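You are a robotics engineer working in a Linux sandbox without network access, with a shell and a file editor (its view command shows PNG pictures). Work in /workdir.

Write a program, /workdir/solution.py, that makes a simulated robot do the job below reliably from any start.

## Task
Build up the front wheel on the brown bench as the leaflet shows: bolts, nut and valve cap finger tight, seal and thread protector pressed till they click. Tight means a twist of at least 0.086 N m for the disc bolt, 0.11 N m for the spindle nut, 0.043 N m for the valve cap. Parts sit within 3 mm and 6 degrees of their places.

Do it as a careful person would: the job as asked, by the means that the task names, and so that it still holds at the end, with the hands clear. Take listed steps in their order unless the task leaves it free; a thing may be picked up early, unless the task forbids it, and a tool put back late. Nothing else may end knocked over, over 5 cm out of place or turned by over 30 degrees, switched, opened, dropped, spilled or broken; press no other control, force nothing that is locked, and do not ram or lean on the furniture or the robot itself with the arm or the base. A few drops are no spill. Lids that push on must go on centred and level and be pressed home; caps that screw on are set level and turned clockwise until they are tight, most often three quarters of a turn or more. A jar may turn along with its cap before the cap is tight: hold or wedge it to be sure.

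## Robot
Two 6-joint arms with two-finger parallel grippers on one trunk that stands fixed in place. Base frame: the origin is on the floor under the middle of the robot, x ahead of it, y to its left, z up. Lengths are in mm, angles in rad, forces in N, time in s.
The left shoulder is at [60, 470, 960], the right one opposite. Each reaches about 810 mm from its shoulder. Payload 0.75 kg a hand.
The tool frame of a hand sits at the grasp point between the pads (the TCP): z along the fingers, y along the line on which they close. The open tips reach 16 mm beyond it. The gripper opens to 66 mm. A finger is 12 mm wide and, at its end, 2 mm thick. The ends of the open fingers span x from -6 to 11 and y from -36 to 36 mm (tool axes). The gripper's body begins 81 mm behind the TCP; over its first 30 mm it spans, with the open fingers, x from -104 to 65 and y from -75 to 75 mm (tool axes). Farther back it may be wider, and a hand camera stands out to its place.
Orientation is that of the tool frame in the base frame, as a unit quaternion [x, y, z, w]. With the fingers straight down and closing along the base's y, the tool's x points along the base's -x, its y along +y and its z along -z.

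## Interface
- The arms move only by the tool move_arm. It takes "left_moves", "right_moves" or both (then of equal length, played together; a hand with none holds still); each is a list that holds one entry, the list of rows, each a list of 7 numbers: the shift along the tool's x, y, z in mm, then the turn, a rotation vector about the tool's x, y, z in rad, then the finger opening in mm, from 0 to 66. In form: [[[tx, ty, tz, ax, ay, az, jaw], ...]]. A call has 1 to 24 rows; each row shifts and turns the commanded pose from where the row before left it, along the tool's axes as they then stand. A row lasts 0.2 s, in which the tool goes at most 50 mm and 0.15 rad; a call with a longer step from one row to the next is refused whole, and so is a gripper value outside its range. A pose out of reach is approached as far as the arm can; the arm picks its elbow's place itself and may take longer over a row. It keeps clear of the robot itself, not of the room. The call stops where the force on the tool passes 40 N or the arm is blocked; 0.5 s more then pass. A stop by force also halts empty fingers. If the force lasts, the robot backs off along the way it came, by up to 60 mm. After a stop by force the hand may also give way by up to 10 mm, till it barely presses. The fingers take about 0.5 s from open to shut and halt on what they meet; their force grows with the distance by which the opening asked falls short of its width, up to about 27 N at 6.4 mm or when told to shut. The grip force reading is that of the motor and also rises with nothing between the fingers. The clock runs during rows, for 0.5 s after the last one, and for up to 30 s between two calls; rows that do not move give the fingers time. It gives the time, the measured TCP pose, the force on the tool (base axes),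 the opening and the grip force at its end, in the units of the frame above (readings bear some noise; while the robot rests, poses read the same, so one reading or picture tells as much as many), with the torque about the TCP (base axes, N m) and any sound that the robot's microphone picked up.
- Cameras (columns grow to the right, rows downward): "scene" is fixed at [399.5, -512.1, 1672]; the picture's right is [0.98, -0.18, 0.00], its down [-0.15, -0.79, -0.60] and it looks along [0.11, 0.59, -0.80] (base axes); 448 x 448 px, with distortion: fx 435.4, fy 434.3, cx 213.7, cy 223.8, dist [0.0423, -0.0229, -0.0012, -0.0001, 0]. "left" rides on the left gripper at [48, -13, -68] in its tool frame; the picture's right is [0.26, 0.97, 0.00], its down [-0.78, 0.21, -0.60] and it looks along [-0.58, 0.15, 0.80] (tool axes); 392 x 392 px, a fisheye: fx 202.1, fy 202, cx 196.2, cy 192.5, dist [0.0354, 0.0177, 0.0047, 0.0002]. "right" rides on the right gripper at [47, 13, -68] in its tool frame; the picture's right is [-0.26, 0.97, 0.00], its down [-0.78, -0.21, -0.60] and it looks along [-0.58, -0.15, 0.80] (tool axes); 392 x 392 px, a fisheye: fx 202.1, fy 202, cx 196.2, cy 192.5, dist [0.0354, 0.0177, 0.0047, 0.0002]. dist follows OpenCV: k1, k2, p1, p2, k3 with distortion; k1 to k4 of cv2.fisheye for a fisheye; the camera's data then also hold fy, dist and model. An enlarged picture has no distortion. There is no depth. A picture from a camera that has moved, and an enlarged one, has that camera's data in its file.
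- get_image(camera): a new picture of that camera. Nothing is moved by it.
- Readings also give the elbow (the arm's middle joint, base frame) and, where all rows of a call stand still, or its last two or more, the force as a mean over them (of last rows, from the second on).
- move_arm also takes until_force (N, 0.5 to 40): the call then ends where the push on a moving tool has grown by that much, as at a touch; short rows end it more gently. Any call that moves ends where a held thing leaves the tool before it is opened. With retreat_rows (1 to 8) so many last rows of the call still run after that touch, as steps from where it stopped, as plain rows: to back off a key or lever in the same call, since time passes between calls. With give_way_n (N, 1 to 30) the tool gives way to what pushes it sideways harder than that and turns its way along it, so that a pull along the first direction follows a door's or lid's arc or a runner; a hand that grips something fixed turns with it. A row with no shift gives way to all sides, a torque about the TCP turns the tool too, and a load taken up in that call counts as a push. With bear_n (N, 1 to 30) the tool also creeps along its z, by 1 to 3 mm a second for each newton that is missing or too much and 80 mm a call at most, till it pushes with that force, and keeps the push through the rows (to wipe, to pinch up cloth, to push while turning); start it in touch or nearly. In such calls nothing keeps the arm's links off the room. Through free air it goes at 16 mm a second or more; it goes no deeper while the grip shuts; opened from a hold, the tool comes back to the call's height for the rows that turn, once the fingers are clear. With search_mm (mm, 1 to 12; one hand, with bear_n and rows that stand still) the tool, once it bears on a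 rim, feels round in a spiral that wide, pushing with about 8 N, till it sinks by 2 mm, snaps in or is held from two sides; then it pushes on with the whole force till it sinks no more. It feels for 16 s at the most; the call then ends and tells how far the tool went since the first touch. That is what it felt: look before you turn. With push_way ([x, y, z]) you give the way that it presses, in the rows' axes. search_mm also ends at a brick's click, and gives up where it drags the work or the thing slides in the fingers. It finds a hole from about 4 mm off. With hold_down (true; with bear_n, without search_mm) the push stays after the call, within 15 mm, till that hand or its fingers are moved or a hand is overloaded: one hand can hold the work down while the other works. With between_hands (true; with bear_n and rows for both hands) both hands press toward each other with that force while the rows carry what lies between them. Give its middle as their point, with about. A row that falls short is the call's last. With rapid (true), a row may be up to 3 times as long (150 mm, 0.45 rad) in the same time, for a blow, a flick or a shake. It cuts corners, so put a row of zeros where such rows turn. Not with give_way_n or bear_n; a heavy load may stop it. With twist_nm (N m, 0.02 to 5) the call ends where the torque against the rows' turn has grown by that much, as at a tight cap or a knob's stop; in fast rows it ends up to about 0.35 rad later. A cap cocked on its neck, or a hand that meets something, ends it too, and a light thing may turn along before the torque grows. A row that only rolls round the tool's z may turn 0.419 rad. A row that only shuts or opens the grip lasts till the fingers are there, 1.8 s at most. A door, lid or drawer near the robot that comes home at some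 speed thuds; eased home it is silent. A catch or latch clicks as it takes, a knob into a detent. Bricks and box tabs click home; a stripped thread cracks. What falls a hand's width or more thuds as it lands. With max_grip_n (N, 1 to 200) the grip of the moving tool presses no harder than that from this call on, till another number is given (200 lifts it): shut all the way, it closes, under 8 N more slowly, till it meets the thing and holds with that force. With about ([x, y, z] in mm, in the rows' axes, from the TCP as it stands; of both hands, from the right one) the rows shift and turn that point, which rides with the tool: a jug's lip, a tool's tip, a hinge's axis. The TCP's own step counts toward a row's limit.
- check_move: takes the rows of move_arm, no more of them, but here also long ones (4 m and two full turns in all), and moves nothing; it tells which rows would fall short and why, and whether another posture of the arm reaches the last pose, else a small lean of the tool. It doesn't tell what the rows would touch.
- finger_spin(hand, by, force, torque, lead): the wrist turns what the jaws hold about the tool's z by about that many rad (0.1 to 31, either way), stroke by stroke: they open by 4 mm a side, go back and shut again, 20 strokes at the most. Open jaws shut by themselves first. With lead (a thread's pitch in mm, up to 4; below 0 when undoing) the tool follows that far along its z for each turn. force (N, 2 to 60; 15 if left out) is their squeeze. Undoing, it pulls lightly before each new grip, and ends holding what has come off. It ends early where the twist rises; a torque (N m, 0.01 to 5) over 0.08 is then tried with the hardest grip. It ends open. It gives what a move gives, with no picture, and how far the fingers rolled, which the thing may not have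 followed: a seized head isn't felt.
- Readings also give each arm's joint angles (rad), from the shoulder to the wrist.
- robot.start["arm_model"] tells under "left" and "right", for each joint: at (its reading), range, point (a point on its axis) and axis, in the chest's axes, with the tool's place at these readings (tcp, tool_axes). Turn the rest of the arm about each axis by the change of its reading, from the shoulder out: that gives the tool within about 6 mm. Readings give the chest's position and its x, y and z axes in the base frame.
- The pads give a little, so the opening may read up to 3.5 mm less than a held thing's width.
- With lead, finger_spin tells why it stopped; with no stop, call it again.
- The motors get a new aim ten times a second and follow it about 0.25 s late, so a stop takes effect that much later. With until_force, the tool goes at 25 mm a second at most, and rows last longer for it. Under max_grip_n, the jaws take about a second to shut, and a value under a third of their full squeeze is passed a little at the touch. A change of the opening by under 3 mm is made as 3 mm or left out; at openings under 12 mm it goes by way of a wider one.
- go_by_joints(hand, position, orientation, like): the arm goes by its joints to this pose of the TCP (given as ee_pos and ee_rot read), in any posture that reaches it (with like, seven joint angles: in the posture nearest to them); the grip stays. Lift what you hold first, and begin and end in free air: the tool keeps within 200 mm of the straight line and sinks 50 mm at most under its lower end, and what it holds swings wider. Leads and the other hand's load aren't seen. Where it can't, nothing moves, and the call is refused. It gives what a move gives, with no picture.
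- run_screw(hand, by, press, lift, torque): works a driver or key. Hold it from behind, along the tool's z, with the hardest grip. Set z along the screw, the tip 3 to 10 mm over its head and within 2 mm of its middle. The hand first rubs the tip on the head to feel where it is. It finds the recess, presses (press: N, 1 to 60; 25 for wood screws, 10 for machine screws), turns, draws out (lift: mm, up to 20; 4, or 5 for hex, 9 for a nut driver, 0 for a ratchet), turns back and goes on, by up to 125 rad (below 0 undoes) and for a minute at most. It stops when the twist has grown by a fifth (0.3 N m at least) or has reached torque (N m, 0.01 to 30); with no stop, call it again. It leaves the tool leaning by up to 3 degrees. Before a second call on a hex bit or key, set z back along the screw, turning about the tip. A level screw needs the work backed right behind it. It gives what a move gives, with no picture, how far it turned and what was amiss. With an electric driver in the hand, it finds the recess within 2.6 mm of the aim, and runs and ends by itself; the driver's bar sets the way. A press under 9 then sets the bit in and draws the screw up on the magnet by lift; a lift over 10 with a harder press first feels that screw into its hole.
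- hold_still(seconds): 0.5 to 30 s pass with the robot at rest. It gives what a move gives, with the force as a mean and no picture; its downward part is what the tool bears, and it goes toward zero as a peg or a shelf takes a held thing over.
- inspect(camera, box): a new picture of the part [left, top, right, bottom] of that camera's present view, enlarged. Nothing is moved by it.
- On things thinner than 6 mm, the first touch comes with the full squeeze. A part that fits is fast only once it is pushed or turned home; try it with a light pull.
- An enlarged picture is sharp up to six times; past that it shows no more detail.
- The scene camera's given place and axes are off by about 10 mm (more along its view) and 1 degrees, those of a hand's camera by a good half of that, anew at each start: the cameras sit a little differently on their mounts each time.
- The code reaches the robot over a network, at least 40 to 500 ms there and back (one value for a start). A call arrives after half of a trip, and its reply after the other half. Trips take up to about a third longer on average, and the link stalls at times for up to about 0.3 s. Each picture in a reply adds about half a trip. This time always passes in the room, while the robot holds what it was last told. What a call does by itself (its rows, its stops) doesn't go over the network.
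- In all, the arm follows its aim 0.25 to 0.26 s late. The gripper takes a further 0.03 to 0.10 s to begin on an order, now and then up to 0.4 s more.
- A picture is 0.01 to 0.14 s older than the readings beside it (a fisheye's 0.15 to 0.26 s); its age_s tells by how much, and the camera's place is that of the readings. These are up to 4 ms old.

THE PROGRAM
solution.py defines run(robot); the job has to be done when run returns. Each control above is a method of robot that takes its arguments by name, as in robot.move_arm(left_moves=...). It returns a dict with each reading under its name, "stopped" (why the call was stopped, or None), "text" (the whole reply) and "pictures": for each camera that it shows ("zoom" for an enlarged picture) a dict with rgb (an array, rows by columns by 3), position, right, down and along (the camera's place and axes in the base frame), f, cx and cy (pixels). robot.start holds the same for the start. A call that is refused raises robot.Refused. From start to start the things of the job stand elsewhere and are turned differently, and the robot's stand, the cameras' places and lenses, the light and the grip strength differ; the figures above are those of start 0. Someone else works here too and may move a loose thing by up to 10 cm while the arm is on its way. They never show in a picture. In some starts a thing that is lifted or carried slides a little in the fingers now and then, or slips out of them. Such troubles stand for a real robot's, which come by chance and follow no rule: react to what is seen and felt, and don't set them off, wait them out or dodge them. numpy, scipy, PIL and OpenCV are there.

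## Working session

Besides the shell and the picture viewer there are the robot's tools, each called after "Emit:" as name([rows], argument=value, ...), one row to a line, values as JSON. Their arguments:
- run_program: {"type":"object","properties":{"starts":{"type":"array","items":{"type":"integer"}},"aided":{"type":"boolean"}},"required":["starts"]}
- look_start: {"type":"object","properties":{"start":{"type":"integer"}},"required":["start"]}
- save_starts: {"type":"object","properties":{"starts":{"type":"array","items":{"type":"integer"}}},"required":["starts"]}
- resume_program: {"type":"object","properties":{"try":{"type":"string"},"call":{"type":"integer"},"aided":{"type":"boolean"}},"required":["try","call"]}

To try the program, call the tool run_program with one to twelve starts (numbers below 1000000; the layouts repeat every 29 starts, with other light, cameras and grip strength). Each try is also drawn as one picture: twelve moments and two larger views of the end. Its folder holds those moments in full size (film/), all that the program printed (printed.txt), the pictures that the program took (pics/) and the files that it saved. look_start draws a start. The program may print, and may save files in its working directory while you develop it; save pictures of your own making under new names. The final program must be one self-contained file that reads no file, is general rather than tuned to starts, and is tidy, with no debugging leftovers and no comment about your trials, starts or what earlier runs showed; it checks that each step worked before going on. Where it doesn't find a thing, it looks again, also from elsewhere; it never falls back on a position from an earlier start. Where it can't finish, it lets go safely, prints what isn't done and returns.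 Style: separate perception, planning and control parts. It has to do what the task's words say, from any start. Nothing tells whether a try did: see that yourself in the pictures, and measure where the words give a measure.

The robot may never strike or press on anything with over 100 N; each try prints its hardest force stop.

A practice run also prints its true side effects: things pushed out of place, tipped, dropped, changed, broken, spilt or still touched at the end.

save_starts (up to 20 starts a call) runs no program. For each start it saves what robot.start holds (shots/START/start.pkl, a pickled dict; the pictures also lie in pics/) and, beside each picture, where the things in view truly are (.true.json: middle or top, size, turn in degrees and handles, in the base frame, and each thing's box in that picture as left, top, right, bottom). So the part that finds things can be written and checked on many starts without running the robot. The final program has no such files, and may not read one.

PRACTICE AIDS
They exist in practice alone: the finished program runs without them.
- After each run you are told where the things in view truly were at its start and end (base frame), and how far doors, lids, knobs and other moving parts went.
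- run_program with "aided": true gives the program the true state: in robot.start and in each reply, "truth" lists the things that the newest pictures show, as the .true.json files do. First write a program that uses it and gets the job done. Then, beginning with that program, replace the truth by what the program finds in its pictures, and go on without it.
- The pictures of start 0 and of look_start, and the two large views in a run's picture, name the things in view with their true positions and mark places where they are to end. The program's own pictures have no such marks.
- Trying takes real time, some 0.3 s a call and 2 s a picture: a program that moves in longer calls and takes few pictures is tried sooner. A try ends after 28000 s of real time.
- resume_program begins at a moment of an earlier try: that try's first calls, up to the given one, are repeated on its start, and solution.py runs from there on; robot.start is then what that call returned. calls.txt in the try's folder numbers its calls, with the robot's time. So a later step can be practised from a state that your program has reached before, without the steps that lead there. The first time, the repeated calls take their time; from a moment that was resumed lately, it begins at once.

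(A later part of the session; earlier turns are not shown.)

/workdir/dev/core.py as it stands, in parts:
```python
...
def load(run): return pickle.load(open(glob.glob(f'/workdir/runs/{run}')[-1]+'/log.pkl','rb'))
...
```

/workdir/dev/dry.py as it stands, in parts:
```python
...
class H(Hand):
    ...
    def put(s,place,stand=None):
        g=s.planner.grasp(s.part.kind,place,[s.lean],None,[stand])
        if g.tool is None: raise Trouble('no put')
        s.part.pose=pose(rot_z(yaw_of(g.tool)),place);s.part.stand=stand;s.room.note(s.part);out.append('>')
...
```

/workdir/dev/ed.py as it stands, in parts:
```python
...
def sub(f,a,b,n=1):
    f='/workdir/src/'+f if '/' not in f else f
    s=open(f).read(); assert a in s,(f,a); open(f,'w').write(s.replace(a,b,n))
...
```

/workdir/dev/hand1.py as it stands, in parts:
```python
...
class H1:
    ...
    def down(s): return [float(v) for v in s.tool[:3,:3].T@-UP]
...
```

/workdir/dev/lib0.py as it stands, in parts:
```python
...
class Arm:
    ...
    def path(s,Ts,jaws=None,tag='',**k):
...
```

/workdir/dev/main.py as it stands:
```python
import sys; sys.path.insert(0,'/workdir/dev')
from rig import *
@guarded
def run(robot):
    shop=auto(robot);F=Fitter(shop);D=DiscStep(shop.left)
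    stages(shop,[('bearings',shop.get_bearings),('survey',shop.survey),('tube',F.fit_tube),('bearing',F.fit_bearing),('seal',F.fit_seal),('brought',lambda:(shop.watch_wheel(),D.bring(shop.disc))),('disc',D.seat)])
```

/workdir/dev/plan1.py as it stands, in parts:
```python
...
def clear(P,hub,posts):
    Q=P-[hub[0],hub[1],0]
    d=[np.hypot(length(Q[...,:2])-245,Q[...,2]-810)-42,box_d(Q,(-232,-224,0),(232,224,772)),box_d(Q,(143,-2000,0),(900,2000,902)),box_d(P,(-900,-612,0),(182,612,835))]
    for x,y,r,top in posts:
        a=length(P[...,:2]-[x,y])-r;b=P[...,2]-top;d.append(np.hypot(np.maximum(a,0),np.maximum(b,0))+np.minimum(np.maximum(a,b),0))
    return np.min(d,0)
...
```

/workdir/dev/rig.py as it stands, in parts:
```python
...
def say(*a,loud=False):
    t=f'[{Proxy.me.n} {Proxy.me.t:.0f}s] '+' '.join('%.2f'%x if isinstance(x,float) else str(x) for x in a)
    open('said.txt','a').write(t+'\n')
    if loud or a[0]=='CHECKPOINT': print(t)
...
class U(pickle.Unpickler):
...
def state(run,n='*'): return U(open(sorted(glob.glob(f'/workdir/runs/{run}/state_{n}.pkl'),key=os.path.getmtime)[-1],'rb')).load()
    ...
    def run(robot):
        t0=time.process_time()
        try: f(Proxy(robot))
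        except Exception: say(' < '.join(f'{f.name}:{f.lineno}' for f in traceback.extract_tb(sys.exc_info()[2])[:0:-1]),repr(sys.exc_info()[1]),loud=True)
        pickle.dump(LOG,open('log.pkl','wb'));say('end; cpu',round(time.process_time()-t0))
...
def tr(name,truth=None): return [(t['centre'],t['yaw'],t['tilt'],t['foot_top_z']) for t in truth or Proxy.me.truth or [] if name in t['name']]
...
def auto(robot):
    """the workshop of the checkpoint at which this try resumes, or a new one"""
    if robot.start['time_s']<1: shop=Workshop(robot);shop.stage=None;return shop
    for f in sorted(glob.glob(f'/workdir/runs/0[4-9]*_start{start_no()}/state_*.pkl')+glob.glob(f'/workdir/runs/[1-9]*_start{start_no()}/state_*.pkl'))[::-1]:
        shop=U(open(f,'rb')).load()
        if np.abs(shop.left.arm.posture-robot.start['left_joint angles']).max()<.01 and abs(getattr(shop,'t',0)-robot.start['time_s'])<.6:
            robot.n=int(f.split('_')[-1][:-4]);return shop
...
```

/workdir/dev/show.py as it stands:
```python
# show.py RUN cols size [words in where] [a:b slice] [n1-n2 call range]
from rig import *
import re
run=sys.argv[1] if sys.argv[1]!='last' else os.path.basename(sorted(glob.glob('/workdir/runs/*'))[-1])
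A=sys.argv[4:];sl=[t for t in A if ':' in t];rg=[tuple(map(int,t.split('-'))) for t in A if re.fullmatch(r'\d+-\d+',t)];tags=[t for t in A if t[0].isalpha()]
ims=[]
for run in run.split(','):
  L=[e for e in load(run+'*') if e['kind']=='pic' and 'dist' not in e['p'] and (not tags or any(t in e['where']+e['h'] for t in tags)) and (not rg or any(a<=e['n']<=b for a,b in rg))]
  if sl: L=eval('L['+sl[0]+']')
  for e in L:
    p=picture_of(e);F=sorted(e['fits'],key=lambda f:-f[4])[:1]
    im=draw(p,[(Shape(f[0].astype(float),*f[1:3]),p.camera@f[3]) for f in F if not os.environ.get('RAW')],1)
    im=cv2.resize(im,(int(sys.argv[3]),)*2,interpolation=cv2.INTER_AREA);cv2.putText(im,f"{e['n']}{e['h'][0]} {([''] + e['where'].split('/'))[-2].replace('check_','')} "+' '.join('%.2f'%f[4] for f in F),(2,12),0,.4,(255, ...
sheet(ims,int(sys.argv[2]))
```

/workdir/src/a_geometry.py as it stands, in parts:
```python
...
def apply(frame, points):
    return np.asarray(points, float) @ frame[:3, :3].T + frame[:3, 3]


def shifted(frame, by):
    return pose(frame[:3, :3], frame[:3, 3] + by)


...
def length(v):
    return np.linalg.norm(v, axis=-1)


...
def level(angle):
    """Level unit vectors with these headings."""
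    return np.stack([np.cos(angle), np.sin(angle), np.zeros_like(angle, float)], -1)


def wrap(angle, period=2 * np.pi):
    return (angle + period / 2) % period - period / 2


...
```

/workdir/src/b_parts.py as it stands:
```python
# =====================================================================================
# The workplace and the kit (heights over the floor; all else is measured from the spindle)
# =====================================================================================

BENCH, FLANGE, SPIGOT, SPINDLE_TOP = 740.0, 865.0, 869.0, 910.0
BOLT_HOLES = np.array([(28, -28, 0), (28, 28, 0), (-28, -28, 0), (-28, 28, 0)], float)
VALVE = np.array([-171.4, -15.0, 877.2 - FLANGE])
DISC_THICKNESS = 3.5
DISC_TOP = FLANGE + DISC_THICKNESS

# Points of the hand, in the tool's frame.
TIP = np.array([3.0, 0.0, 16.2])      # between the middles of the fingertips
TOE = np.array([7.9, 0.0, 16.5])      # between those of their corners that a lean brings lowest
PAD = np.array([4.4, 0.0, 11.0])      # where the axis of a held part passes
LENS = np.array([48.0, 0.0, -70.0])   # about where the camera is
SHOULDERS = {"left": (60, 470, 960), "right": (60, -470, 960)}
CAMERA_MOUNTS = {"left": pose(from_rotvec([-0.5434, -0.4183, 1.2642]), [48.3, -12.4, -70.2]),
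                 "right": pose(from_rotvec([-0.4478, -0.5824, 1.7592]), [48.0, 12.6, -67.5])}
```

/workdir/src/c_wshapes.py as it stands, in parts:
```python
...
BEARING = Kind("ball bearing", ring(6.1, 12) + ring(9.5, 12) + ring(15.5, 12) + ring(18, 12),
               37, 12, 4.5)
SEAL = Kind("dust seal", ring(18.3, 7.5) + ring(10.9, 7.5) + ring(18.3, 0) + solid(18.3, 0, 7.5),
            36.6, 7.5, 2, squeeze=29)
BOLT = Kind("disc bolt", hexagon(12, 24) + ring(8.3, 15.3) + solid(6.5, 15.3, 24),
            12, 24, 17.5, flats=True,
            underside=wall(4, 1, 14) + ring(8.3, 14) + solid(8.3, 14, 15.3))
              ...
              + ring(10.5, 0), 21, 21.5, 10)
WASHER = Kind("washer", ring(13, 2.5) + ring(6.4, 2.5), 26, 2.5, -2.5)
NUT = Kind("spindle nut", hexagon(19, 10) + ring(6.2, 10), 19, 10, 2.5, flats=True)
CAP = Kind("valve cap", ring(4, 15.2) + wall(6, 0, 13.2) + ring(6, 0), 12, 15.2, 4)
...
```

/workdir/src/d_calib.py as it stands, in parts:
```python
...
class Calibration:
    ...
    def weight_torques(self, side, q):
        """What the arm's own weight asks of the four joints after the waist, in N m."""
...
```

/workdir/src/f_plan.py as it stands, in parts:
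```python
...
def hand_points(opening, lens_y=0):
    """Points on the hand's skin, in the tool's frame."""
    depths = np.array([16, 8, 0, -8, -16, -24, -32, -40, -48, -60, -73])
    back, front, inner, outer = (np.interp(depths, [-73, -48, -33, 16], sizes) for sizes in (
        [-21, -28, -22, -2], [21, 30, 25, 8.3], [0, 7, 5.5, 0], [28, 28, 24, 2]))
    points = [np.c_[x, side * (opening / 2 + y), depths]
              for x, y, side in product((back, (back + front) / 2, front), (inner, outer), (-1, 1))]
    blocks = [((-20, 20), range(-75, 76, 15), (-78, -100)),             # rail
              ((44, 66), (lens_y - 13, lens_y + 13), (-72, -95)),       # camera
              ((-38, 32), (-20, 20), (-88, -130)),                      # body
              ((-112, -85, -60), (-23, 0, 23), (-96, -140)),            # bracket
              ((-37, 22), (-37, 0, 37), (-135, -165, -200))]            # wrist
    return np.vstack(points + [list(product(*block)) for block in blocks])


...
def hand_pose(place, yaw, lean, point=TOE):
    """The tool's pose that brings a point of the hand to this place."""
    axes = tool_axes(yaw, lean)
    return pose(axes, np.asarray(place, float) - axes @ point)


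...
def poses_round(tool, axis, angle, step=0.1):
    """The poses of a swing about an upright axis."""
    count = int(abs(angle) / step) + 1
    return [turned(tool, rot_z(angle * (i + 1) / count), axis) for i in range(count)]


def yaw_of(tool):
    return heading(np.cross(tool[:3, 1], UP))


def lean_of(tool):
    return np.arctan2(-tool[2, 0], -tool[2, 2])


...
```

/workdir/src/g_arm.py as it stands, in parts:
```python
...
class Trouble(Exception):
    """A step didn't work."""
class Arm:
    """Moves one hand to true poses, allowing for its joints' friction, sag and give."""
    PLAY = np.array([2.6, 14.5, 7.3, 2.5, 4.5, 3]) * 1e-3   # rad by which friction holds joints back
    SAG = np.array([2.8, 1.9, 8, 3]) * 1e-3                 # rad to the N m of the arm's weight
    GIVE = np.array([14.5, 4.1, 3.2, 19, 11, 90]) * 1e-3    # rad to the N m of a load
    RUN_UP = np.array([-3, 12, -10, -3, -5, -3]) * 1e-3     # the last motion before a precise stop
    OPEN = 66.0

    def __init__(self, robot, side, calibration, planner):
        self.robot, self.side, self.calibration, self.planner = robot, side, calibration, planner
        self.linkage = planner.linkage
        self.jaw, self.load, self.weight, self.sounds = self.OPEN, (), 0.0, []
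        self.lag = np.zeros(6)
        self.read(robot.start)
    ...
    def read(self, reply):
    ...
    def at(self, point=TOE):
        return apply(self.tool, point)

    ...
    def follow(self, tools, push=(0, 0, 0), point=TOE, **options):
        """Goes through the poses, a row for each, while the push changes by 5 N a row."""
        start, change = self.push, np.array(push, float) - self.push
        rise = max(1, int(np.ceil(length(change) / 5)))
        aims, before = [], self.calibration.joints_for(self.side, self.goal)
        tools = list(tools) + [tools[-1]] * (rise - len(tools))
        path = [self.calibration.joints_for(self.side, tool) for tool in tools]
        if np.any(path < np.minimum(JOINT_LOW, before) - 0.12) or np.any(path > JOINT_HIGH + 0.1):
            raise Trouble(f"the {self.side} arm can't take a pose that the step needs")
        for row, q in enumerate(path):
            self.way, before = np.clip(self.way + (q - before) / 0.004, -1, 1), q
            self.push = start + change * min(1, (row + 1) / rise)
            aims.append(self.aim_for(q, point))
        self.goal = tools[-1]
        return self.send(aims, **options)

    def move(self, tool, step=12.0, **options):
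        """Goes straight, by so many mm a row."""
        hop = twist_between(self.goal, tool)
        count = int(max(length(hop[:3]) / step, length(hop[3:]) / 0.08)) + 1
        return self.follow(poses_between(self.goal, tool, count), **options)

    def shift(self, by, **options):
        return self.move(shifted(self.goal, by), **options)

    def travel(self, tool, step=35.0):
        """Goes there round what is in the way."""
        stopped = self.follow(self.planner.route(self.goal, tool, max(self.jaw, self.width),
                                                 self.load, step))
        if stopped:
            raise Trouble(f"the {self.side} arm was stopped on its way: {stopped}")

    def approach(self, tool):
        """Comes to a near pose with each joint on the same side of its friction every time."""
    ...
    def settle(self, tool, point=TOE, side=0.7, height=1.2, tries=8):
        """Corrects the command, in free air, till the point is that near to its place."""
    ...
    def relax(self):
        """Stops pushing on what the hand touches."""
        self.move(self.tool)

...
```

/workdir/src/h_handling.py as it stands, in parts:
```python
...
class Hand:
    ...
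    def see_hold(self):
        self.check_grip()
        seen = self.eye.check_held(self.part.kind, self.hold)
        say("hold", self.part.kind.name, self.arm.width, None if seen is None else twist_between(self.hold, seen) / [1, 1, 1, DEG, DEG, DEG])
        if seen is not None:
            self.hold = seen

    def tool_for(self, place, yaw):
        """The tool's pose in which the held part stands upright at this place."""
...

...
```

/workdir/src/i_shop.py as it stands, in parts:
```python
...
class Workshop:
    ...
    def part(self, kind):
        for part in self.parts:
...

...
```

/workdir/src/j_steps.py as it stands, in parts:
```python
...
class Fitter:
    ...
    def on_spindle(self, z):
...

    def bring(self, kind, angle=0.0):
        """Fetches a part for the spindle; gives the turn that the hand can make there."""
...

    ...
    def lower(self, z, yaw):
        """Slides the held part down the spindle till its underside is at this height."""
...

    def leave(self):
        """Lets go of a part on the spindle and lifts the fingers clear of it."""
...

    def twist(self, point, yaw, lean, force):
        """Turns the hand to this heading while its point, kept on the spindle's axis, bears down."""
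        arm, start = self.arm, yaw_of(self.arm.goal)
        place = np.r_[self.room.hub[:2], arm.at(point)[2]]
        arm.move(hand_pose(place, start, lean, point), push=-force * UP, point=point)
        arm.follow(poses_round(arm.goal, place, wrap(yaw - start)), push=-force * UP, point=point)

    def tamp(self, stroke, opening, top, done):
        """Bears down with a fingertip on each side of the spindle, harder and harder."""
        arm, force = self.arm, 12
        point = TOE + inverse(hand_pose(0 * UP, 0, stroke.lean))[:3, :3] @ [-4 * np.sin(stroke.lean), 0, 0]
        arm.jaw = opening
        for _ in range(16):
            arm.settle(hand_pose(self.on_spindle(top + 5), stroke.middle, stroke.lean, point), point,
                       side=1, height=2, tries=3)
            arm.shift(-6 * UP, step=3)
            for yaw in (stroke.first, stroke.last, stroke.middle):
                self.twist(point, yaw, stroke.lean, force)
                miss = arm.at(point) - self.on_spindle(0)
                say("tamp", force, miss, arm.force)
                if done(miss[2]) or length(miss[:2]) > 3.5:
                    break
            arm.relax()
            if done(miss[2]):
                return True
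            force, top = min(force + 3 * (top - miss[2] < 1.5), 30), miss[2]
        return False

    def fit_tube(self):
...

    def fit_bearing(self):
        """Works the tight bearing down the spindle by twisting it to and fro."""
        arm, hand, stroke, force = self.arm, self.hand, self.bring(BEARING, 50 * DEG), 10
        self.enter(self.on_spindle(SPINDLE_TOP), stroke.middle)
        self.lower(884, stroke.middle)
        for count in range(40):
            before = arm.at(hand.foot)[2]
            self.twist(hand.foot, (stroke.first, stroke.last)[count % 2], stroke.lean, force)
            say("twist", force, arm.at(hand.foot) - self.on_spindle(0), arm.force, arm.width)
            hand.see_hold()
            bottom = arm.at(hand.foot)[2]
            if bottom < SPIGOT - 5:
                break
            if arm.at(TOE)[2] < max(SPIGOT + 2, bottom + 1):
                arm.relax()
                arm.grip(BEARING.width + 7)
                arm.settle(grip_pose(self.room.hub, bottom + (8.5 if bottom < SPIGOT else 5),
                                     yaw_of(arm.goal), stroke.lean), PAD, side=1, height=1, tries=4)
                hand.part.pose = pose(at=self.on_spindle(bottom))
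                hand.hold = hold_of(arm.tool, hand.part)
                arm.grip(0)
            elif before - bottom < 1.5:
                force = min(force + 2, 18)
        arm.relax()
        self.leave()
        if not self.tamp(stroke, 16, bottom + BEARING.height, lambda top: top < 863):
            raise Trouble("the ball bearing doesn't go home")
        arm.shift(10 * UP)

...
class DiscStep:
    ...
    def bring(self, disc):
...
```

```bash
cd /workdir/dev && python3 - <<'EOF'
from rig import *
np.set_printoptions(precision=0,formatter={'float':lambda v:'%4.0f'%v})
for run,a,b in(('048_start0',302,340),('049_start6',398,412)):
    L=[e for e in load(run) if e['kind']=='move' and 'q' in e];c=state(run.replace('048','043').replace('049','043')).calibration
    for p,e in zip(L,L[1:]):
        if a<=e['n']<=b:
            sag=np.r_[0,Arm.SAG*c.weight_torques('left',e['q']),0]
            print(e['n'],e['name'][:2],len(e['args'].get('left_moves',[[]])[0]),'daim',(e['aim']-p['aim'])[:5]*1e3,'dq',(e['q']-p['q'])[:5]*1e3,'aim-q',(e['aim']-e['q']+sag)[:5]*1e3,'lag',e['lag'][1:3]*1e3)
EOF
```

```text
302 mo 1 daim [   8  -29   10    8   14] dq [   2  -20   24    3    4] aim-q [   3   -7   -4    7    4] lag [  10   -1]
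303 go 0 daim [  -8   41  -25   -8  -14] dq [  -1   13  -29   -2    1] aim-q [  -5   21    1    1  -10] lag [  10   -1]
304 mo 1 daim [   7  -43   29   13    9] dq [  -0   -6   11    4    3] aim-q [   2  -17   18    9   -4] lag [   8    4]
305 go 0 daim [  -8   41  -25   -8  -14] dq [  -2    0   -0    3  -18] aim-q [  -4   24   -6   -1   -0] lag [   8    4]
306 mo 1 daim [  -0   -3   29   -0  -14] dq [  -1    3   16   -1  -10] aim-q [  -3   19    7   -1   -4] lag [   8    4]
307 mo 1 daim [  -0   -1   14   -0  -14] dq [   0    1    3   -2   -6] aim-q [  -3   17   18    1  -12] lag [   8    4]
308 mo 2 daim [   0    7  -82    0   72] dq [  -0    3  -50    2   53] aim-q [  -3   21  -15   -0    7] lag [   8    4]
309 mo 2 daim [  -0  -15   54   -0  -45] dq [   0    1    9   -2  -16] aim-q [  -3    5   30    1  -22] lag [   8    4]
310 mo 1 daim [   8  -29   10    8   14] dq [   2   -7   22    9   -2] aim-q [   3  -17   18   -0   -6] lag [   8    4]
311 go 0 daim [  -8   41  -25   -8  -14] dq [  -4   -3    4    2  -23] aim-q [  -2   26  -11  -11    3] lag [   8    4]
312 go 0 daim [  -0   -1   14   -0  -14] dq [  -1    0    2    0  -15] aim-q [  -0   26    1  -11    4] lag [   8    4]
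313 go 0 daim [  -0   -0   14   -0  -14] dq [   0    0   15   -2  -13] aim-q [  -1   25   -0   -9    4] lag [   8    4]
314 mo 2 daim [   0    4  -67    0   72] dq [  -0    1  -45  -10   62] aim-q [  -0   28  -22    1   15] lag [   8    4]
315 mo 2 daim [  -0  -15   54   -0  -45] dq [   0    0   19   -3  -22] aim-q [  -1   13   13    5   -9] lag [   8    4]
316 mo 1 daim [   8  -29   10    8   14] dq [   3   -8   25   15   -3] aim-q [   4   -8   -3   -2    8] lag [   8    4]
317 go 0 daim [  -8   41  -25   -8  -14] dq [   1   10  -22  -12   -4] aim-q [  -5   23   -5    1   -1] lag [   8    4]
318 mo 1 daim [   8  -41   39    8    0] dq [  -1   -6   25    7    1] aim-q [   4  -12    9    3   -2] lag [   8    4]
319 go 0 daim [  -8   41  -25   -8  -14] dq [  -1    3   -5   -1  -17] aim-q [  -4   26  -11   -4    1] lag [   8    4]
320 mo 1 daim [   8  -41   38    8    0] dq [   2    1    6    2    8] aim-q [   3  -17   22    2   -7] lag [   8    4]
321 go 0 daim [  -8   41  -25   -8  -14] dq [  -2   -1    6   -5  -22] aim-q [  -3   25   -9   -1    2] lag [   8    4]
322 mo 2 daim [   0    4  -67    0   72] dq [  -1    4  -62    1   64] aim-q [  -3   25  -14   -2   11] lag [   8    4]
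323 mo 2 daim [  -0  -15   54   -0  -45] dq [  -2    2   28    2  -25] aim-q [  -1    8   13   -4  -10] lag [   8    4]
324 mo 1 daim [   8  -29   10    8   14] dq [   3  -19   39    3  -10] aim-q [   5   -2  -17    1   14] lag [   8    4]
325 go 0 daim [  -8   41  -25   -8  -14] dq [  -2   14  -32    3    2] aim-q [  -1   25  -10  -10   -2] lag [   8    4]
326 mo 3 daim [  -0   -3   29   -0  -14] dq [  -1    2   20   -2  -19] aim-q [  -1   21   -1   -8    3] lag [   8    4]
327 mo 3 daim [  -0   -1   14   -0  -14] dq [   0    1   13   -3  -13] aim-q [  -1   19   -0   -5    3] lag [   8    4]
328 mo 2 daim [   0    7  -82    0   72] dq [  -1    3  -71    3   68] aim-q [  -0   23  -11   -8    7] lag [   8    4]
329 mo 2 daim [  -0  -15   54   -0  -45] dq [   0    3   32   -2  -29] aim-q [  -1    5   10   -7   -9] lag [   8    4]
330 mo 1 daim [   8  -29   10    8   14] dq [   3  -17   23    2   -5] aim-q [   4   -7   -2   -0   10] lag [   8    4]
331 go 0 daim [  -8   41  -25   -8  -14] dq [  -0   15  -30   -3    6] aim-q [  -4   19    3   -5  -10] lag [   8    4]
332 mo 1 daim [  -0   -3   29   -0  -14] dq [  -2   -1   41   -0  -34] aim-q [  -2   17   -9   -5   10] lag [   8    4]
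333 mo 1 daim [  -0   -1   14   -0  -14] dq [  -0    1   14   -1  -15] aim-q [  -2   15   -9   -4   11] lag [   8    4]
334 mo 2 daim [   0    7  -82    0   72] dq [  -2   -0  -85   -0   80] aim-q [   0   22   -6   -4    4] lag [   8    4]
335 mo 2 daim [  -0  -15   54   -0  -45] dq [   0    4   34   -2  -36] aim-q [  -0    3   14   -2   -5] lag [   8    4]
336 mo 1 daim [   8  -29   10    8   14] dq [   1  -10    9    9    8] aim-q [   7  -17   14   -3    1] lag [   8    4]
337 go 0 daim [  -8   41  -25   -8  -14] dq [   0   -1   -3   -8  -12] aim-q [  -2   25   -7   -3   -1] lag [   8    4]
338 mo 1 daim [  10  -39   22    9   18] dq [   6   -0    4    1   19] aim-q [   2  -14   11    5   -1] lag [  10    1]
339 go 0 daim [  -8   41  -25   -8  -14] dq [  -2    1   -5    1  -12] aim-q [  -4   25   -9   -4   -3] lag [  10    1]
340 mo 1 daim [   6  -40   23    7   12] dq [  -1   -8   21    2    3] aim-q [   4   -7   -7    0    6] lag [  11   -1]
398 go 0 daim [  -8   41  -25   -8  -14] dq [  -5   17  -14   -1    1] aim-q [  -1   18   -6   -5   -8] lag [   5    0]
399 mo 1 daim [   8  -39   36    8    1] dq [   1   -3   13    8    0] aim-q [   6  -18   17   -5   -7] lag [   5    0]
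400 go 0 daim [  -8   41  -25   -8  -14] dq [  -0    3    0   -8  -20] aim-q [  -2   20   -8   -5   -1] lag [   5    0]
401 mo 1 daim [   8  -39   35    8    2] dq [   4   -7   16    6    3] aim-q [   2  -12   11   -3   -3] lag [   5    0]
402 go 0 daim [  -8   41  -25   -8  -14] dq [  -5    7   -2   -5  -13] aim-q [  -1   21  -11   -6   -4] lag [   5    0]
403 mo 2 daim [  -0  -27  -51   -0   66] dq [  -1    2  -53   -2   57] aim-q [  -0   -8   -9   -4    5] lag [   5    0]
404 mo 2 daim [   0   13   44    0  -41] dq [   1   -1   33   -2  -40] aim-q [  -1    5    1   -2    4] lag [   5    0]
405 mo 1 daim [   8  -30   10    8   14] dq [   2  -14    8    5    7] aim-q [   5  -11    4    1   10] lag [   5    0]
406 go 0 daim [  -8   41  -25   -8  -14] dq [  -0    7   -6   -6   -4] aim-q [  -3   23  -15   -2    1] lag [   5    0]
407 mo 1 daim [   7  -39   21    8   17] dq [  -0  -12    8    8    7] aim-q [   4   -4   -1   -2   11] lag [   7   -4]
408 go 0 daim [  -8   41  -25   -8  -14] dq [   0   17  -18   -9   -1] aim-q [  -4   20   -8   -0   -2] lag [   7   -4]
409 mo 1 daim [   7  -42   26    9   14] dq [  -1  -18   22    8   -1] aim-q [   5   -4   -3    1   13] lag [   6   -2]
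410 go 0 daim [  -8   41  -25   -8  -14] dq [  -0   20  -25   -5    8] aim-q [  -3   17   -3   -3   -9] lag [   6   -2]
411 mo 3 daim [   0    1   26    0  -13] dq [  -1   -2   22   -1  -23] aim-q [  -3   20    0   -2    1] lag [   6   -2]
412 mo 3 daim [   0    2   11    0  -12] dq [  -1   -0   11    2  -14] aim-q [  -2   22    0   -3    3] lag [   6   -2]
```

```bash
cd /workdir/dev && cp main.py ../solution.py && python3 - <<'EOF'
from ed import *
sub('b_parts.py','TOE = np.array([7.9, 0.0, 16.5])      #','TOE = np.array([10.7, 0.0, 17.3])     #')
sub('c_wshapes.py','36.6, 7.5, 2, squeeze','36.6, 7.5, 1.3, squeeze');sub('c_wshapes.py','12, 24, 17.5,','12, 24, 16.5,');sub('c_wshapes.py','26, 2.5, -2.5)','26, 2.5, -4)');sub('c_wshapes.py','19, 10, 2.5,','19, 10, 1.8,');sub('c_wshapes.py','37, 12, 4.5)','37, 12, 4)')
sub('f_plan.py','[-21, -28, -22, -2], [21, 30, 25, 8.3], [0, 7, 5.5, 0], [28, 28, 24, 2]','[-21, -28, -22, -5], [21, 30, 25, 10.7], [0, 7, 5.5, 0], [28, 28, 24, 3]')
sub('g_arm.py','np.clip(self.way + (q - before) / 0.004, -1, 1), q','np.clip(self.STICK * self.way + (q - before) / 0.004, -1, 1), q')
sub('g_arm.py','    RUN_UP =','    STICK = np.array([0.6, 1, 1, 0.7, 1, 0.7])              # how much of that outlasts a row\n    RUN_UP =')
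s=open('/workdir/src/g_arm.py').read().split('\n');i=[k for k,l in enumerate(s) if l.startswith('    STICK')][0];j=[k for k,l in enumerate(s) if l.startswith('    PLAY')][0];s.insert(j+1,s.pop(i));open('/workdir/src/g_arm.py','w').write('\n'.join(s))
put('j_steps.py','''
    def enter(self, mouth, yaw, depth=8.0):
        """Starts the held part on the pin, or in the hole, that has its mouth there."""
        arm, hand = self.arm, self.hand
        arm.travel(hand.tool_for(mouth + 14 * UP, yaw))
        for radius in (0.7, 1.1, 1.6, 0.7, 2.0):
            hand.see_hold()
            tool = hand.tool_for(mouth, yaw)
            arm.settle(shifted(tool, 4 * UP), hand.foot, side=0.7, height=1.2)
            for offset in (0 * UP, *(-radius * level(yaw + np.array([0, 1, -1, 2]) * np.pi / 2))):
                arm.approach(shifted(tool, offset - 3 * UP))
                say("try", offset, arm.at(hand.foot) - mouth)
                if arm.at(hand.foot)[2] < mouth[2] - 1.5:
                    break
            arm.shift((3 - depth) * UP, step=2)
            hand.see_hold()
            say("in", arm.at(hand.foot) - mouth)
            if arm.at(hand.foot)[2] < mouth[2] - 0.4 * depth:
                return
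            arm.move(shifted(tool, 14 * UP), step=5)
        raise Trouble(f"the {hand.part.kind.name} doesn't go in its place")
''')
put('j_steps.py','''
    def twist(self, point, yaw, lean, force):
        """Turns the hand to this heading while its point, kept on the spindle's axis, bears down."""
        arm, start = self.arm, yaw_of(self.arm.goal)
        place = self.on_spindle(arm.at(point)[2])
        tool = hand_pose(place, start, lean, point)
        return arm.follow([tool] * 3 + poses_round(tool, place, wrap(yaw - start)),
                          push=-force * UP, point=point)
''')
put('j_steps.py','''
    def tamp(self, stroke, opening, top, done):
        """Bears down with a fingertip on each side of the spindle, harder and harder."""
        arm, force = self.arm, 12
        arm.jaw = opening
        for _ in range(12):
            arm.settle(hand_pose(self.on_spindle(top + 6), stroke.middle, stroke.lean), side=1,
                       height=2, tries=3)
            arm.shift(-7 * UP, step=3)
            for yaw in (stroke.first, stroke.last, stroke.middle):
                stopped = self.twist(TOE, yaw, stroke.lean, force)
                miss = arm.at(TOE) - self.on_spindle(top)
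                say("tamp", force, miss, top + miss[2], arm.force)
                if stopped or done(top + miss[2]) or length(miss[:2]) > 3.5:
                    break
            arm.relax()
            if done(top + miss[2]) and (arm.sounds or miss[2] > -0.7):
                return True
            force, top = min(force + 3 * (miss[2] > -1.5), 28), top + miss[2]
        return False
''')
put('j_steps.py','''
    def fit_bearing(self):
        """Works the tight bearing down the spindle by twisting it to and fro."""
        arm, hand, stroke, force = self.arm, self.hand, self.bring(BEARING, 50 * DEG), 8
        self.enter(self.on_spindle(SPINDLE_TOP), stroke.middle)
        self.lower(884, stroke.middle)
        for count in range(24):
            before = arm.at(TOE)[2]
            self.twist(hand.foot, (stroke.first, stroke.last)[count % 2], stroke.lean, force)
            say("twist", force, arm.at(hand.foot) - self.on_spindle(0), arm.force, arm.width)
            force += 1.5 * (before - arm.at(TOE)[2] < 1.5)
            if arm.at(TOE)[2] < SPIGOT + 1 or force > 19:
                break
        arm.relax()
        hand.see_hold()
        top = arm.at(hand.foot)[2] + BEARING.height
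        self.leave()
        arm.sounds.clear()
        if not self.tamp(stroke, 16, top, lambda top: top < BEARING_TOP + 1.2):
            raise Trouble("the ball bearing doesn't go home")
        arm.shift(10 * UP)
''')
sub('b_parts.py','BENCH, FLANGE, SPIGOT, SPINDLE_TOP = 740.0, 865.0,','BENCH, BEARING_TOP, FLANGE, SPIGOT, SPINDLE_TOP = 740.0, 862.0, 865.0,')
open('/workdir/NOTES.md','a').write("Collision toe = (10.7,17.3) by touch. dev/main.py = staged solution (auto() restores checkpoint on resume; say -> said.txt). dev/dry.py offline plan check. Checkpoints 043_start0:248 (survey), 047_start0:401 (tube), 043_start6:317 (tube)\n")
EOF
```

```text
(no output)
```

Emit:
run_program(starts=[0,6,11,15], aided=true)

```text
start 0: the program ran to its end; ended at 632 s after 428 calls; force stops 1, the hardest at 56 N; side effects: fw wheel is still touched; picture: runs/050_start0/film.png
truly, at the start (base frame, mm): long distance tube middle [605.0, -216.0, 770.0], turned 5.0 degrees; ball bearing middle [557.0, -161.0, 746.0], turned -123.0 degrees; brake disc middle [609.0, 601.0, 758.0], turned -96.0 degrees; short collar middle [415.0, -240.0, 751.0], turned -30.0 degrees; spindle washer middle [407.0, -109.0, 755.0], turned -89.0 degrees; dust seal middle [467.0, -157.0, 744.0], turned 0.0 degrees; disc bolt middle [477.0, -286.0, 758.0], turned -83.0 degrees; disc bolt middle [516.0, -282.0, 758.0], turned -83.0 degrees; disc bolt middle [556.0, -277.0, 758.0], turned -83.0 degrees; disc bolt middle [596.0, -273.0, 758.0], turned -83.0 degrees; spindle nut middle [413.0, -48.0, 745.0], turned -99.0 degrees; thread protector middle [409.0, 464.0, 748.0], turned -111.0 degrees; valve cap middle [412.0, -11.0, 748.0], turned -55.0 degrees; washer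 peg middle [407.0, -109.0, 749.0], turned -89.0 degrees; bolt block middle [536.0, -280.0, 750.0], turned -83.0 degrees; red lead middle [479.0, -450.0, 743.0]
truly, at the end (base frame, mm): ball bearing middle [705.0, 180.0, 856.0], turned -150.0 degrees; brake disc middle [609.0, 601.0, 758.0], turned -96.0 degrees; short collar middle [415.0, -240.0, 751.0], turned -30.0 degrees; spindle washer middle [407.0, -109.0, 755.0], turned -89.0 degrees; dust seal middle [467.0, -157.0, 744.0], turned 0.0 degrees; disc bolt middle [477.0, -286.0, 758.0], turned -83.0 degrees; disc bolt middle [516.0, -282.0, 758.0], turned -83.0 degrees; disc bolt middle [556.0, -277.0, 758.0], turned -83.0 degrees; disc bolt middle [596.0, -273.0, 758.0], turned -83.0 degrees; spindle nut middle [413.0, -48.0, 745.0], turned -99.0 degrees; thread protector middle [409.0, 464.0, 748.0], turned -111.0 degrees; valve cap middle [412.0, -11.0, 748.0], turned -55.0 degrees; bench wheel middle [705.0, 180.0, 826.0], turned -90.0 degrees; leaflet middle [946.0, 186.0, 1033.0], turned -89.0 degrees; red lead middle [479.0, -450.0, 743.0]; green lead middle [479.0, -549.0, 743.0]
bearings@85 survey@249 tube@320 bearing@426 [428 632s] travel:126 < watch_wheel:53 < bring:17 < fit_seal:115 < stages:98 < run:6 Trouble('the left arm was stopped on its way: stopped in row 2 (left hand): the force on the tool passed its limit at 56 N (the readings are from after the stop); the commanded pose is now the measured one')

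start 6: the program ran to its end; ended at 703 s after 475 calls; force stops 0; side effects: fw seal is still touched; picture: runs/050_start6/film.png
truly, at the start (base frame, mm): long distance tube middle [470.0, -223.0, 770.0], turned 148.0 degrees; ball bearing middle [420.0, -159.0, 746.0], turned 71.0 degrees; brake disc middle [352.0, 667.0, 758.0], turned -84.0 degrees; short collar middle [620.0, -208.0, 751.0], turned -56.0 degrees; spindle washer middle [260.0, -59.0, 755.0], turned -85.0 degrees; dust seal middle [405.0, -87.0, 744.0], turned 180.0 degrees; disc bolt middle [255.0, -227.0, 758.0], turned -88.0 degrees; disc bolt middle [295.0, -226.0, 758.0], turned -88.0 degrees; disc bolt middle [335.0, -225.0, 758.0], turned -88.0 degrees; disc bolt middle [375.0, -224.0, 758.0], turned -88.0 degrees; spindle nut middle [355.0, -68.0, 745.0], turned -102.0 degrees; thread protector middle [273.0, 350.0, 748.0], turned -121.0 degrees; valve cap middle [265.0, 175.0, 748.0], turned -121.0 degrees; bolt block middle [315.0, -225.0, 750.0], turned -88.0 degrees; washer peg middle [260.0, -59.0, 749.0], turned -85.0 degrees; red plug middle [426.0, -378.0, 746.0], turned -90.0 degrees
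truly, at the end (base frame, mm): ball bearing middle [555.0, 230.0, 856.0], turned 145.0 degrees; brake disc middle [352.0, 667.0, 758.0], turned -84.0 degrees; spindle washer middle [260.0, -59.0, 755.0], turned -85.0 degrees; dust seal middle [402.0, -89.0, 822.0], turned -178.0 degrees; disc bolt middle [255.0, -227.0, 758.0], turned -88.0 degrees; disc bolt middle [295.0, -226.0, 758.0], turned -88.0 degrees; disc bolt middle [335.0, -225.0, 758.0], turned -88.0 degrees; disc bolt middle [375.0, -224.0, 758.0], turned -88.0 degrees; spindle nut middle [355.0, -68.0, 745.0], turned -102.0 degrees; thread protector middle [273.0, 350.0, 748.0], turned -121.0 degrees; valve cap middle [265.0, 175.0, 748.0], turned -121.0 degrees; washer peg middle [260.0, -59.0, 749.0], turned -85.0 degrees; bolt block middle [315.0, -225.0, 750.0], turned -88.0 degrees; red plug middle [426.0, -378.0, 746.0], turned -90.0 degrees; disc rest middle [352.0, 667.0, 748.0], turned 6.0 degrees; red lead middle [329.0, -400.0, 743.0]
bearings@87 survey@245 tube@313 bearing@454 [475 703s] check_grip:78 < take:73 < ferry:138 < fetch:126 < fetch:22 < bring:18 < fit_seal:115 < stages:98 < run:6 Trouble("the dust seal isn't in the fingers")

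start 11: the program ran to its end; ended at 34 s after 31 calls; force stops 0; side effects: none; picture: runs/050_start11/film.png
truly, at the start (base frame, mm): long distance tube middle [635.0, -215.0, 770.0], turned 125.0 degrees; ball bearing middle [292.0, -279.0, 746.0], turned 17.0 degrees; brake disc middle [521.0, 628.0, 758.0], turned -65.0 degrees; short collar middle [297.0, -214.0, 751.0], turned -90.0 degrees; spindle washer middle [411.0, -122.0, 755.0], turned -90.0 degrees; dust seal middle [353.0, -149.0, 744.0], turned -101.0 degrees; disc bolt middle [355.0, -269.0, 758.0], turned -92.0 degrees; disc bolt middle [395.0, -271.0, 758.0], turned -92.0 degrees; disc bolt middle [435.0, -272.0, 758.0], turned -92.0 degrees; disc bolt middle [475.0, -274.0, 758.0], turned -92.0 degrees; spindle nut middle [328.0, -27.0, 745.0], turned -109.0 degrees; thread protector middle [335.0, 341.0, 748.0], turned -82.0 degrees; valve cap middle [309.0, 24.0, 748.0], turned -85.0 degrees; bolt block middle [415.0, -271.0, 750.0], turned -92.0 degrees; washer peg middle [411.0, -122.0, 749.0], turned -90.0 degrees; red lead middle [379.0, -450.0, 743.0]
truly, at the end (base frame, mm): long distance tube middle [635.0, -215.0, 770.0], turned 125.0 degrees; ball bearing middle [292.0, -279.0, 746.0], turned 17.0 degrees; brake disc middle [521.0, 628.0, 758.0], turned -65.0 degrees; short collar middle [297.0, -214.0, 751.0], turned -90.0 degrees; spindle washer middle [411.0, -122.0, 755.0], turned -90.0 degrees; dust seal middle [353.0, -149.0, 744.0], turned -101.0 degrees; disc bolt middle [355.0, -269.0, 758.0], turned -92.0 degrees; disc bolt middle [395.0, -271.0, 758.0], turned -92.0 degrees; disc bolt middle [435.0, -272.0, 758.0], turned -92.0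 degrees; disc bolt middle [475.0, -274.0, 758.0], turned -92.0 degrees; spindle nut middle [328.0, -27.0, 745.0], turned -109.0 degrees; thread protector middle [335.0, 341.0, 748.0], turned -82.0 degrees; valve cap middle [309.0, 24.0, 748.0], turned -85.0 degrees; red plug middle [476.0, -474.0, 746.0], turned -90.0 degrees; green plug middle [476.0, -526.0, 746.0], turned -90.0 degrees; red plug middle [476.0, -428.0, 746.0], turned -90.0 degrees
[31 34s] find_fingers:30 < get_bearings:22 < stages:98 < run:6 Trouble("the left camera can't make out the fingers")

start 15: the program ran to its end; ended at 340 s after 289 calls; force stops 0; side effects: none; picture: runs/050_start15/film.png
truly, at the start (base frame, mm): long distance tube middle [386.0, -248.0, 770.0], turned 176.0 degrees; ball bearing middle [677.0, -89.0, 746.0], turned -81.0 degrees; brake disc middle [555.0, 645.0, 758.0], turned -93.0 degrees; short collar middle [647.0, -213.0, 751.0], turned -44.0 degrees; spindle washer middle [359.0, -21.0, 755.0], turned -105.0 degrees; dust seal middle [387.0, -166.0, 744.0], turned -64.0 degrees; disc bolt middle [462.0, -173.0, 758.0], turned -88.0 degrees; disc bolt middle [502.0, -171.0, 758.0], turned -88.0 degrees; disc bolt middle [542.0, -169.0, 758.0], turned -88.0 degrees; disc bolt middle [582.0, -168.0, 758.0], turned -88.0 degrees; spindle nut middle [491.0, -65.0, 745.0], turned -98.0 degrees; thread protector middle [369.0, 528.0, 748.0], turned -84.0 degrees; valve cap middle [352.0, 125.0, 748.0], turned -54.0 degrees; washer peg middle [359.0, -21.0, 749.0], turned -105.0 degrees; bolt block middle [522.0, -170.0, 750.0], turned -88.0 degrees; red lead middle [429.0, -400.0, 743.0]
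truly, at the end (base frame, mm): long distance tube middle [388.0, -91.0, 749.0], turned 87.0 degrees; ball bearing middle [677.0, -89.0, 746.0], turned -81.0 degrees; brake disc middle [555.0, 645.0, 758.0], turned -93.0 degrees; short collar middle [647.0, -213.0, 751.0], turned -44.0 degrees; spindle washer middle [359.0, -21.0, 755.0], turned -105.0 degrees; dust seal middle [452.0, -103.0, 744.0], turned -62.0 degrees; disc bolt middle [462.0, -173.0, 758.0], turned -88.0 degrees; disc bolt middle [502.0, -171.0, 758.0], turned -88.0 degrees; disc bolt middle [542.0, -169.0, 758.0], turned -88.0 degrees; disc bolt middle [582.0, -168.0, 758.0], turned -88.0 degrees; spindle nut middle [491.0, -65.0, 745.0], turned -98.0 degrees; thread protector middle [369.0, 528.0, 748.0], turned -84.0 degrees; valve cap middle [352.0, 125.0, 748.0], turned -54.0 degrees; washer peg middle [359.0, -21.0, 749.0], turned -105.0 degrees; bolt block middle [522.0, -170.0, 750.0], turned -88.0 degrees; green lead middle [429.0, -499.0, 743.0]
bearings@84 survey@240 [289 340s] see:53 < take:60 < fetch:127 < fetch:22 < bring:18 < fit_tube:88 < stages:98 < run:6 Trouble("the distance tube isn't where it was")
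```

```bash
cd /workdir/dev; tail -n 9 ../runs/050_start0/said.txt | cut -c1-100; tail -n 38 ../runs/050_start6/said.txt | cut -c1-70 | awk 'NR%2==1'; tail -n 4 ../runs/050_start15/said.txt; python3 - <<'EOF'
from rig import *
for run,a,b,nm in(('050_start6',468,475,'seal'),('050_start15',262,286,'tube')):
  for e in load(run):
    if a<=e['n']<=b and e['kind']=='move' and 'tool' in e and e['name']!='hold_still' and not('settle' in e['where'] and e['name']=='move_arm'): print(e['n'],e['where'][-22:],apply(e['tool'],TOE),e['r'][e['h']+'_gripper_width'],e['r']['stopped'] or '',e['r'].get('heard') or '')
    elif a<=e['n']<=b and e['kind']=='pic': print(tr(nm,e['truth']))
EOF
python3 show.py 050_start11,050_start15 5 260 25-31 255-289
```

```text
[407 601s] tamp 12 [-0.75 -2.74 -1.58] 876.97 [-10.    1.6  13.7]
[408 603s] tamp 12 [-2.16 -1.81 -1.19] 877.35 [ 3.8 -0.9  7.2]
[414 612s] tamp 15 [-2.43  1.69 -7.9 ] 869.45 [-7.5  6.  12.9]
[415 615s] tamp 15 [ -1.1    3.07 -14.63] 862.72 [-9.5  1.9 14.6]
[423 626s] tamp 15 [-0.32 -2.04  0.11] 862.83 [-10.    6.4  16.8]
[426 629s] cp bearing
[427 631s] >> stages/fit_seal/bring/watch_wheel/travel stopped in row 2 (left hand): the force on th
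[428 632s] travel:126 < watch_wheel:53 < bring:17 < fit_seal:115 < stages:98 < run:6 Trouble('the le
[428 632s] end; cpu 49
[313 445s] cp tube
[334 482s] hold ball bearing 35.90 [-0.12 -0.35 -0.45  0.1   0.41 -0. 
[360 524s] hold ball bearing 35.90 [-0.72  0.4  -3.14 -0.25  0.35 -0. 
[372 535s] hold ball bearing 35.90 [-0.19  0.55  2.29  0.51  5.82 -0. 
[375 539s] hold ball bearing 35.90 [ 0.35 -0.47  0.42 -0.19 -1.96 -0. 
[385 548s] hold ball bearing 35.90 [-0.35 -0.16 -0.11  0.09  1.97 -0. 
[387 552s] twist 8 [  1.73   0.75 882.08] [-7.4  6.7  2.7] 35.10
[389 558s] twist 8.00 [  1.07   0.72 876.27] [-9.2  6.8  6.8] 34.80
[391 565s] twist 8.00 [  0.87   0.72 872.43] [-8.8  6.8  4.7] 34.80
[393 571s] twist 8.00 [  0.98   0.55 868.62] [-10.1   7.    6. ] 34.80
[395 577s] twist 8.00 [  1.27   0.59 864.76] [-10.6   7.8   8. ] 34.80
[407 591s] tamp 12 [-2.49 -0.69 -1.74] 876.10 [-11.1   7.   13.3]
[414 603s] tamp 12 [-3.48 -0.08 -0.47] 874.25 [-16.    9.1  14.2]
[423 616s] tamp 15 [-3.34 -0.86 -0.45] 873.54 [-15.6   9.8  18.2]
[432 630s] tamp 18 [-3.01 -0.25 -0.08] 872.89 [-15.2   8.9  19.8]
[439 642s] tamp 21 [-3.73 -0.02 -0.43] 872.08 [-17.1  10.5  23.7]
[451 660s] tamp 24 [ 0.49 -0.58  0.1 ] 861.54 [-12.2   8.1  24.7]
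[457 668s] wheel [0.33 0.   0.  ] 0.12 0.86
[475 703s] check_grip:78 < take:73 < ferry:138 < fetch:126 < fetch:22 
[244 278s] wheel [0.04 0.22 0.  ] 0.09 0.94
[264 309s] hold distance tube 17.40 [-0.46 -0.57  0.35 -0.82  0.05  0.  ]
[289 340s] see:53 < take:60 < fetch:127 < fetch:22 < bring:18 < fit_tube:88 < stages:98 < run:6 Trouble("the distance tube isn't where it was")
[289 340s] end; cpu 39
468 fetch/fetch/ferry/take [398.23 -90.37 743.52] 48.9  
470 etch/ferry/take/settle [396.33 -91.43 742.44] 48.9  
472 etch/ferry/take/settle [396.   -93.04 741.49] 48.9  
473 /fetch/ferry/take/grip [398.29 -90.66 741.52] 29.7 stopped in row 1 (right hand): the held thing left the tool; the commanded pose is now the measured one 
474 h/ferry/take/grip/rest [397.87 -91.2  741.47] 30.2  
475 fetch/fetch/ferry/take [395.13 -93.86 820.16] 30.0  
262 fetch/ferry/put/travel [430.39 -91.67 808.49] 17.4  
[([434.0, -88.0, 792.0], -173.0, 1, [762.0, 822.0])]
267 fetch/ferry/put/settle [431.2  -91.46 793.96] 17.4  
269 fetch/ferry/put/settle [431.26 -91.29 793.93] 17.4  
271 fetch/ferry/put/settle [431.67 -90.41 794.13] 17.4  
273 fetch/ferry/put/settle [432.7  -89.42 793.82] 17.4  
275 fetch/ferry/put/settle [431.06 -91.64 793.43] 17.7  
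277 fetch/ferry/put/settle [431.22 -91.02 792.46] 17.7  
279 fetch/ferry/put/settle [431.44 -91.17 792.06] 17.7  
281 fetch/ferry/put/settle [431.11 -91.68 791.58] 17.4  
282 h/fetch/ferry/put/move [434.23 -88.07 790.46] 17.4  
283 /ferry/put/let_go/grip [434.76 -87.63 790.65] 28.5  
284 y/put/let_go/grip/rest [436.09 -91.48 787.7 ] 28.5  
285 /ferry/put/let_go/move [434.15 -95.04 805.91] 28.5  
286 /fetch/use/park/travel [ 352.07 -475.25  991.75] 28.5  
```

View /tmp/m.png

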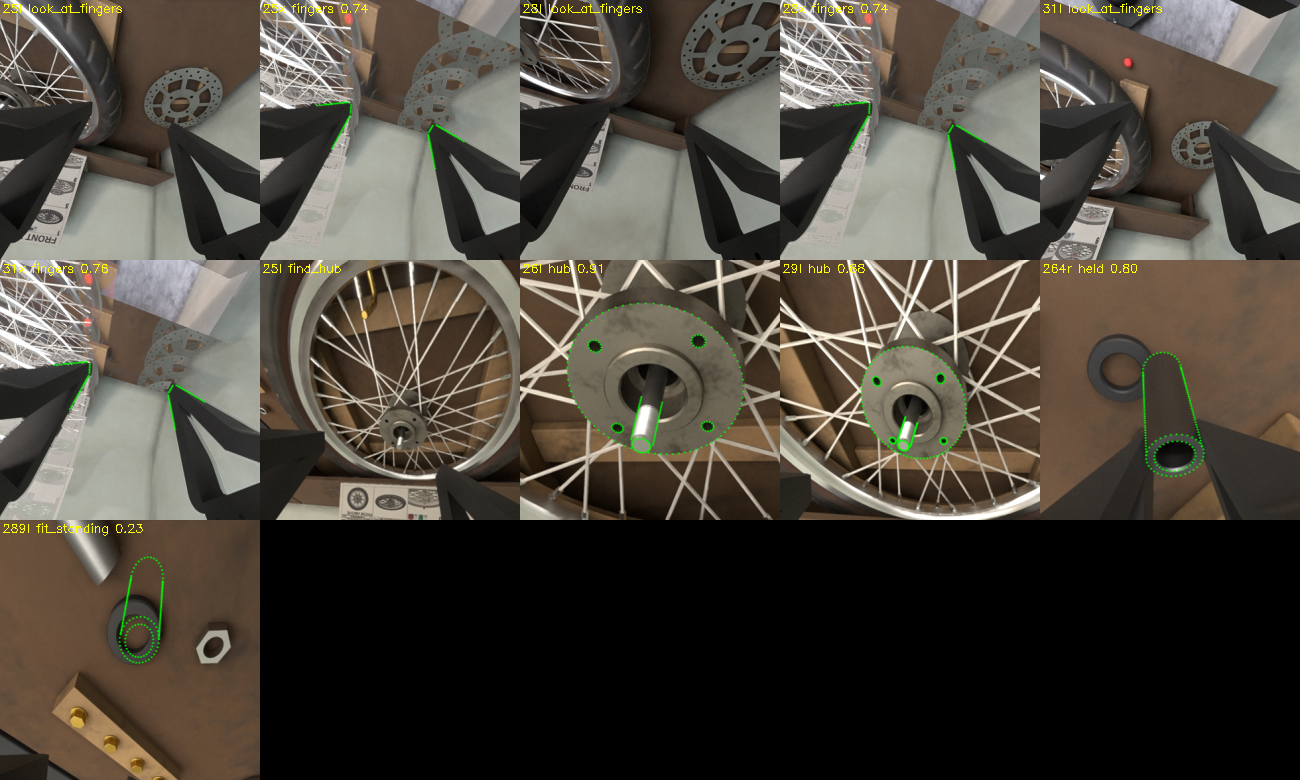

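```bash
cd /workdir/dev; cat > mv.py <<'EOF'
# mv.py RUN a b [thing]: the moves between two calls, toe from the hub
from rig import *
run=sys.argv[1] if sys.argv[1]!='last' else os.path.basename(sorted(glob.glob('/workdir/runs/*'))[-1]);a,b=map(int,sys.argv[2:4])
hub=state('*_start'+run.split('start')[1]).room.hub*[1,1,0];np.set_printoptions(precision=1)
for e in load(run):
    if a<=e['n']<=b and e['kind']=='move' and 'tool' in e and e['name']!='hold_still' and not('settle' in e['where'] and e['name']=='move_arm'):
        h=e['h'];print(e['n'],e['where'][-18:],apply(e['tool'],TOE)-hub,'goal',apply(e['goal'],TOE)-hub,'y%d l%d'%(yaw_of(e['tool'])/DEG,lean_of(e['tool'])/DEG),e['r'][h+'_gripper_width'],np.round(e['r'][h+'_wrist_force']),(e['r']['stopped'] or '')[:50],e['r'].get('heard') or '')
    elif a<=e['n']<=b and e['kind']=='pic' and sys.argv[4:]: print(e['n'],tr(sys.argv[4],e['truth']))
EOF
python3 mv.py 050_start0 422 428; python3 - <<'EOF'
from rig import *
e=[e for e in load('050_start0') if e['n']==427][0];print(np.array(e['args']['left_moves'][0])[:5])
EOF
```

```text
422 ng/tamp/shift/move [ -0.4  -0.7 863.2] goal [  0.    0.  861.7] y-24 l45 15.9 [-5.  3.  4.]  
423 bearing/tamp/twist [ -0.3  -2.  862.8] goal [ -0.   -0.  863.2] y0 l45 15.9 [-10.   6.  17.]  
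424 ng/tamp/relax/move [ -0.1  -2.6 863.2] goal [ -0.3  -2.  862.8] y0 l45 15.9 [ 4. -2.  4.]  
425 bearing/shift/move [ -1.1  -2.4 865.2] goal [ -0.3  -2.  872.8] y0 l44 15.9 [ 5. -3. -7.]  
427 watch_wheel/travel [ -0.   -0.1 868.8] goal [-60.8  27.  943.2] y2 l44 32.2 [ 23. -14.   4.] stopped in row 2 (left hand): the force on the too 
428 _wheel/travel/rest [ -0.   -0.1 869.1] goal [ -0.   -0.1 868.8] y2 l43 32.2 [ 0.  1. -1.]  
[[-12.91  -1.47 -13.58   0.     0.     0.    66.  ]
 [-12.86  -1.54 -13.61   0.     0.     0.    66.  ]
 [-12.83  -1.58 -13.64   0.     0.     0.    66.  ]
 [  1.34   0.02   0.96  -0.01   0.02   0.01  66.  ]
 [ -3.89   4.33 -16.     0.06   0.02   0.07  66.  ]]
```

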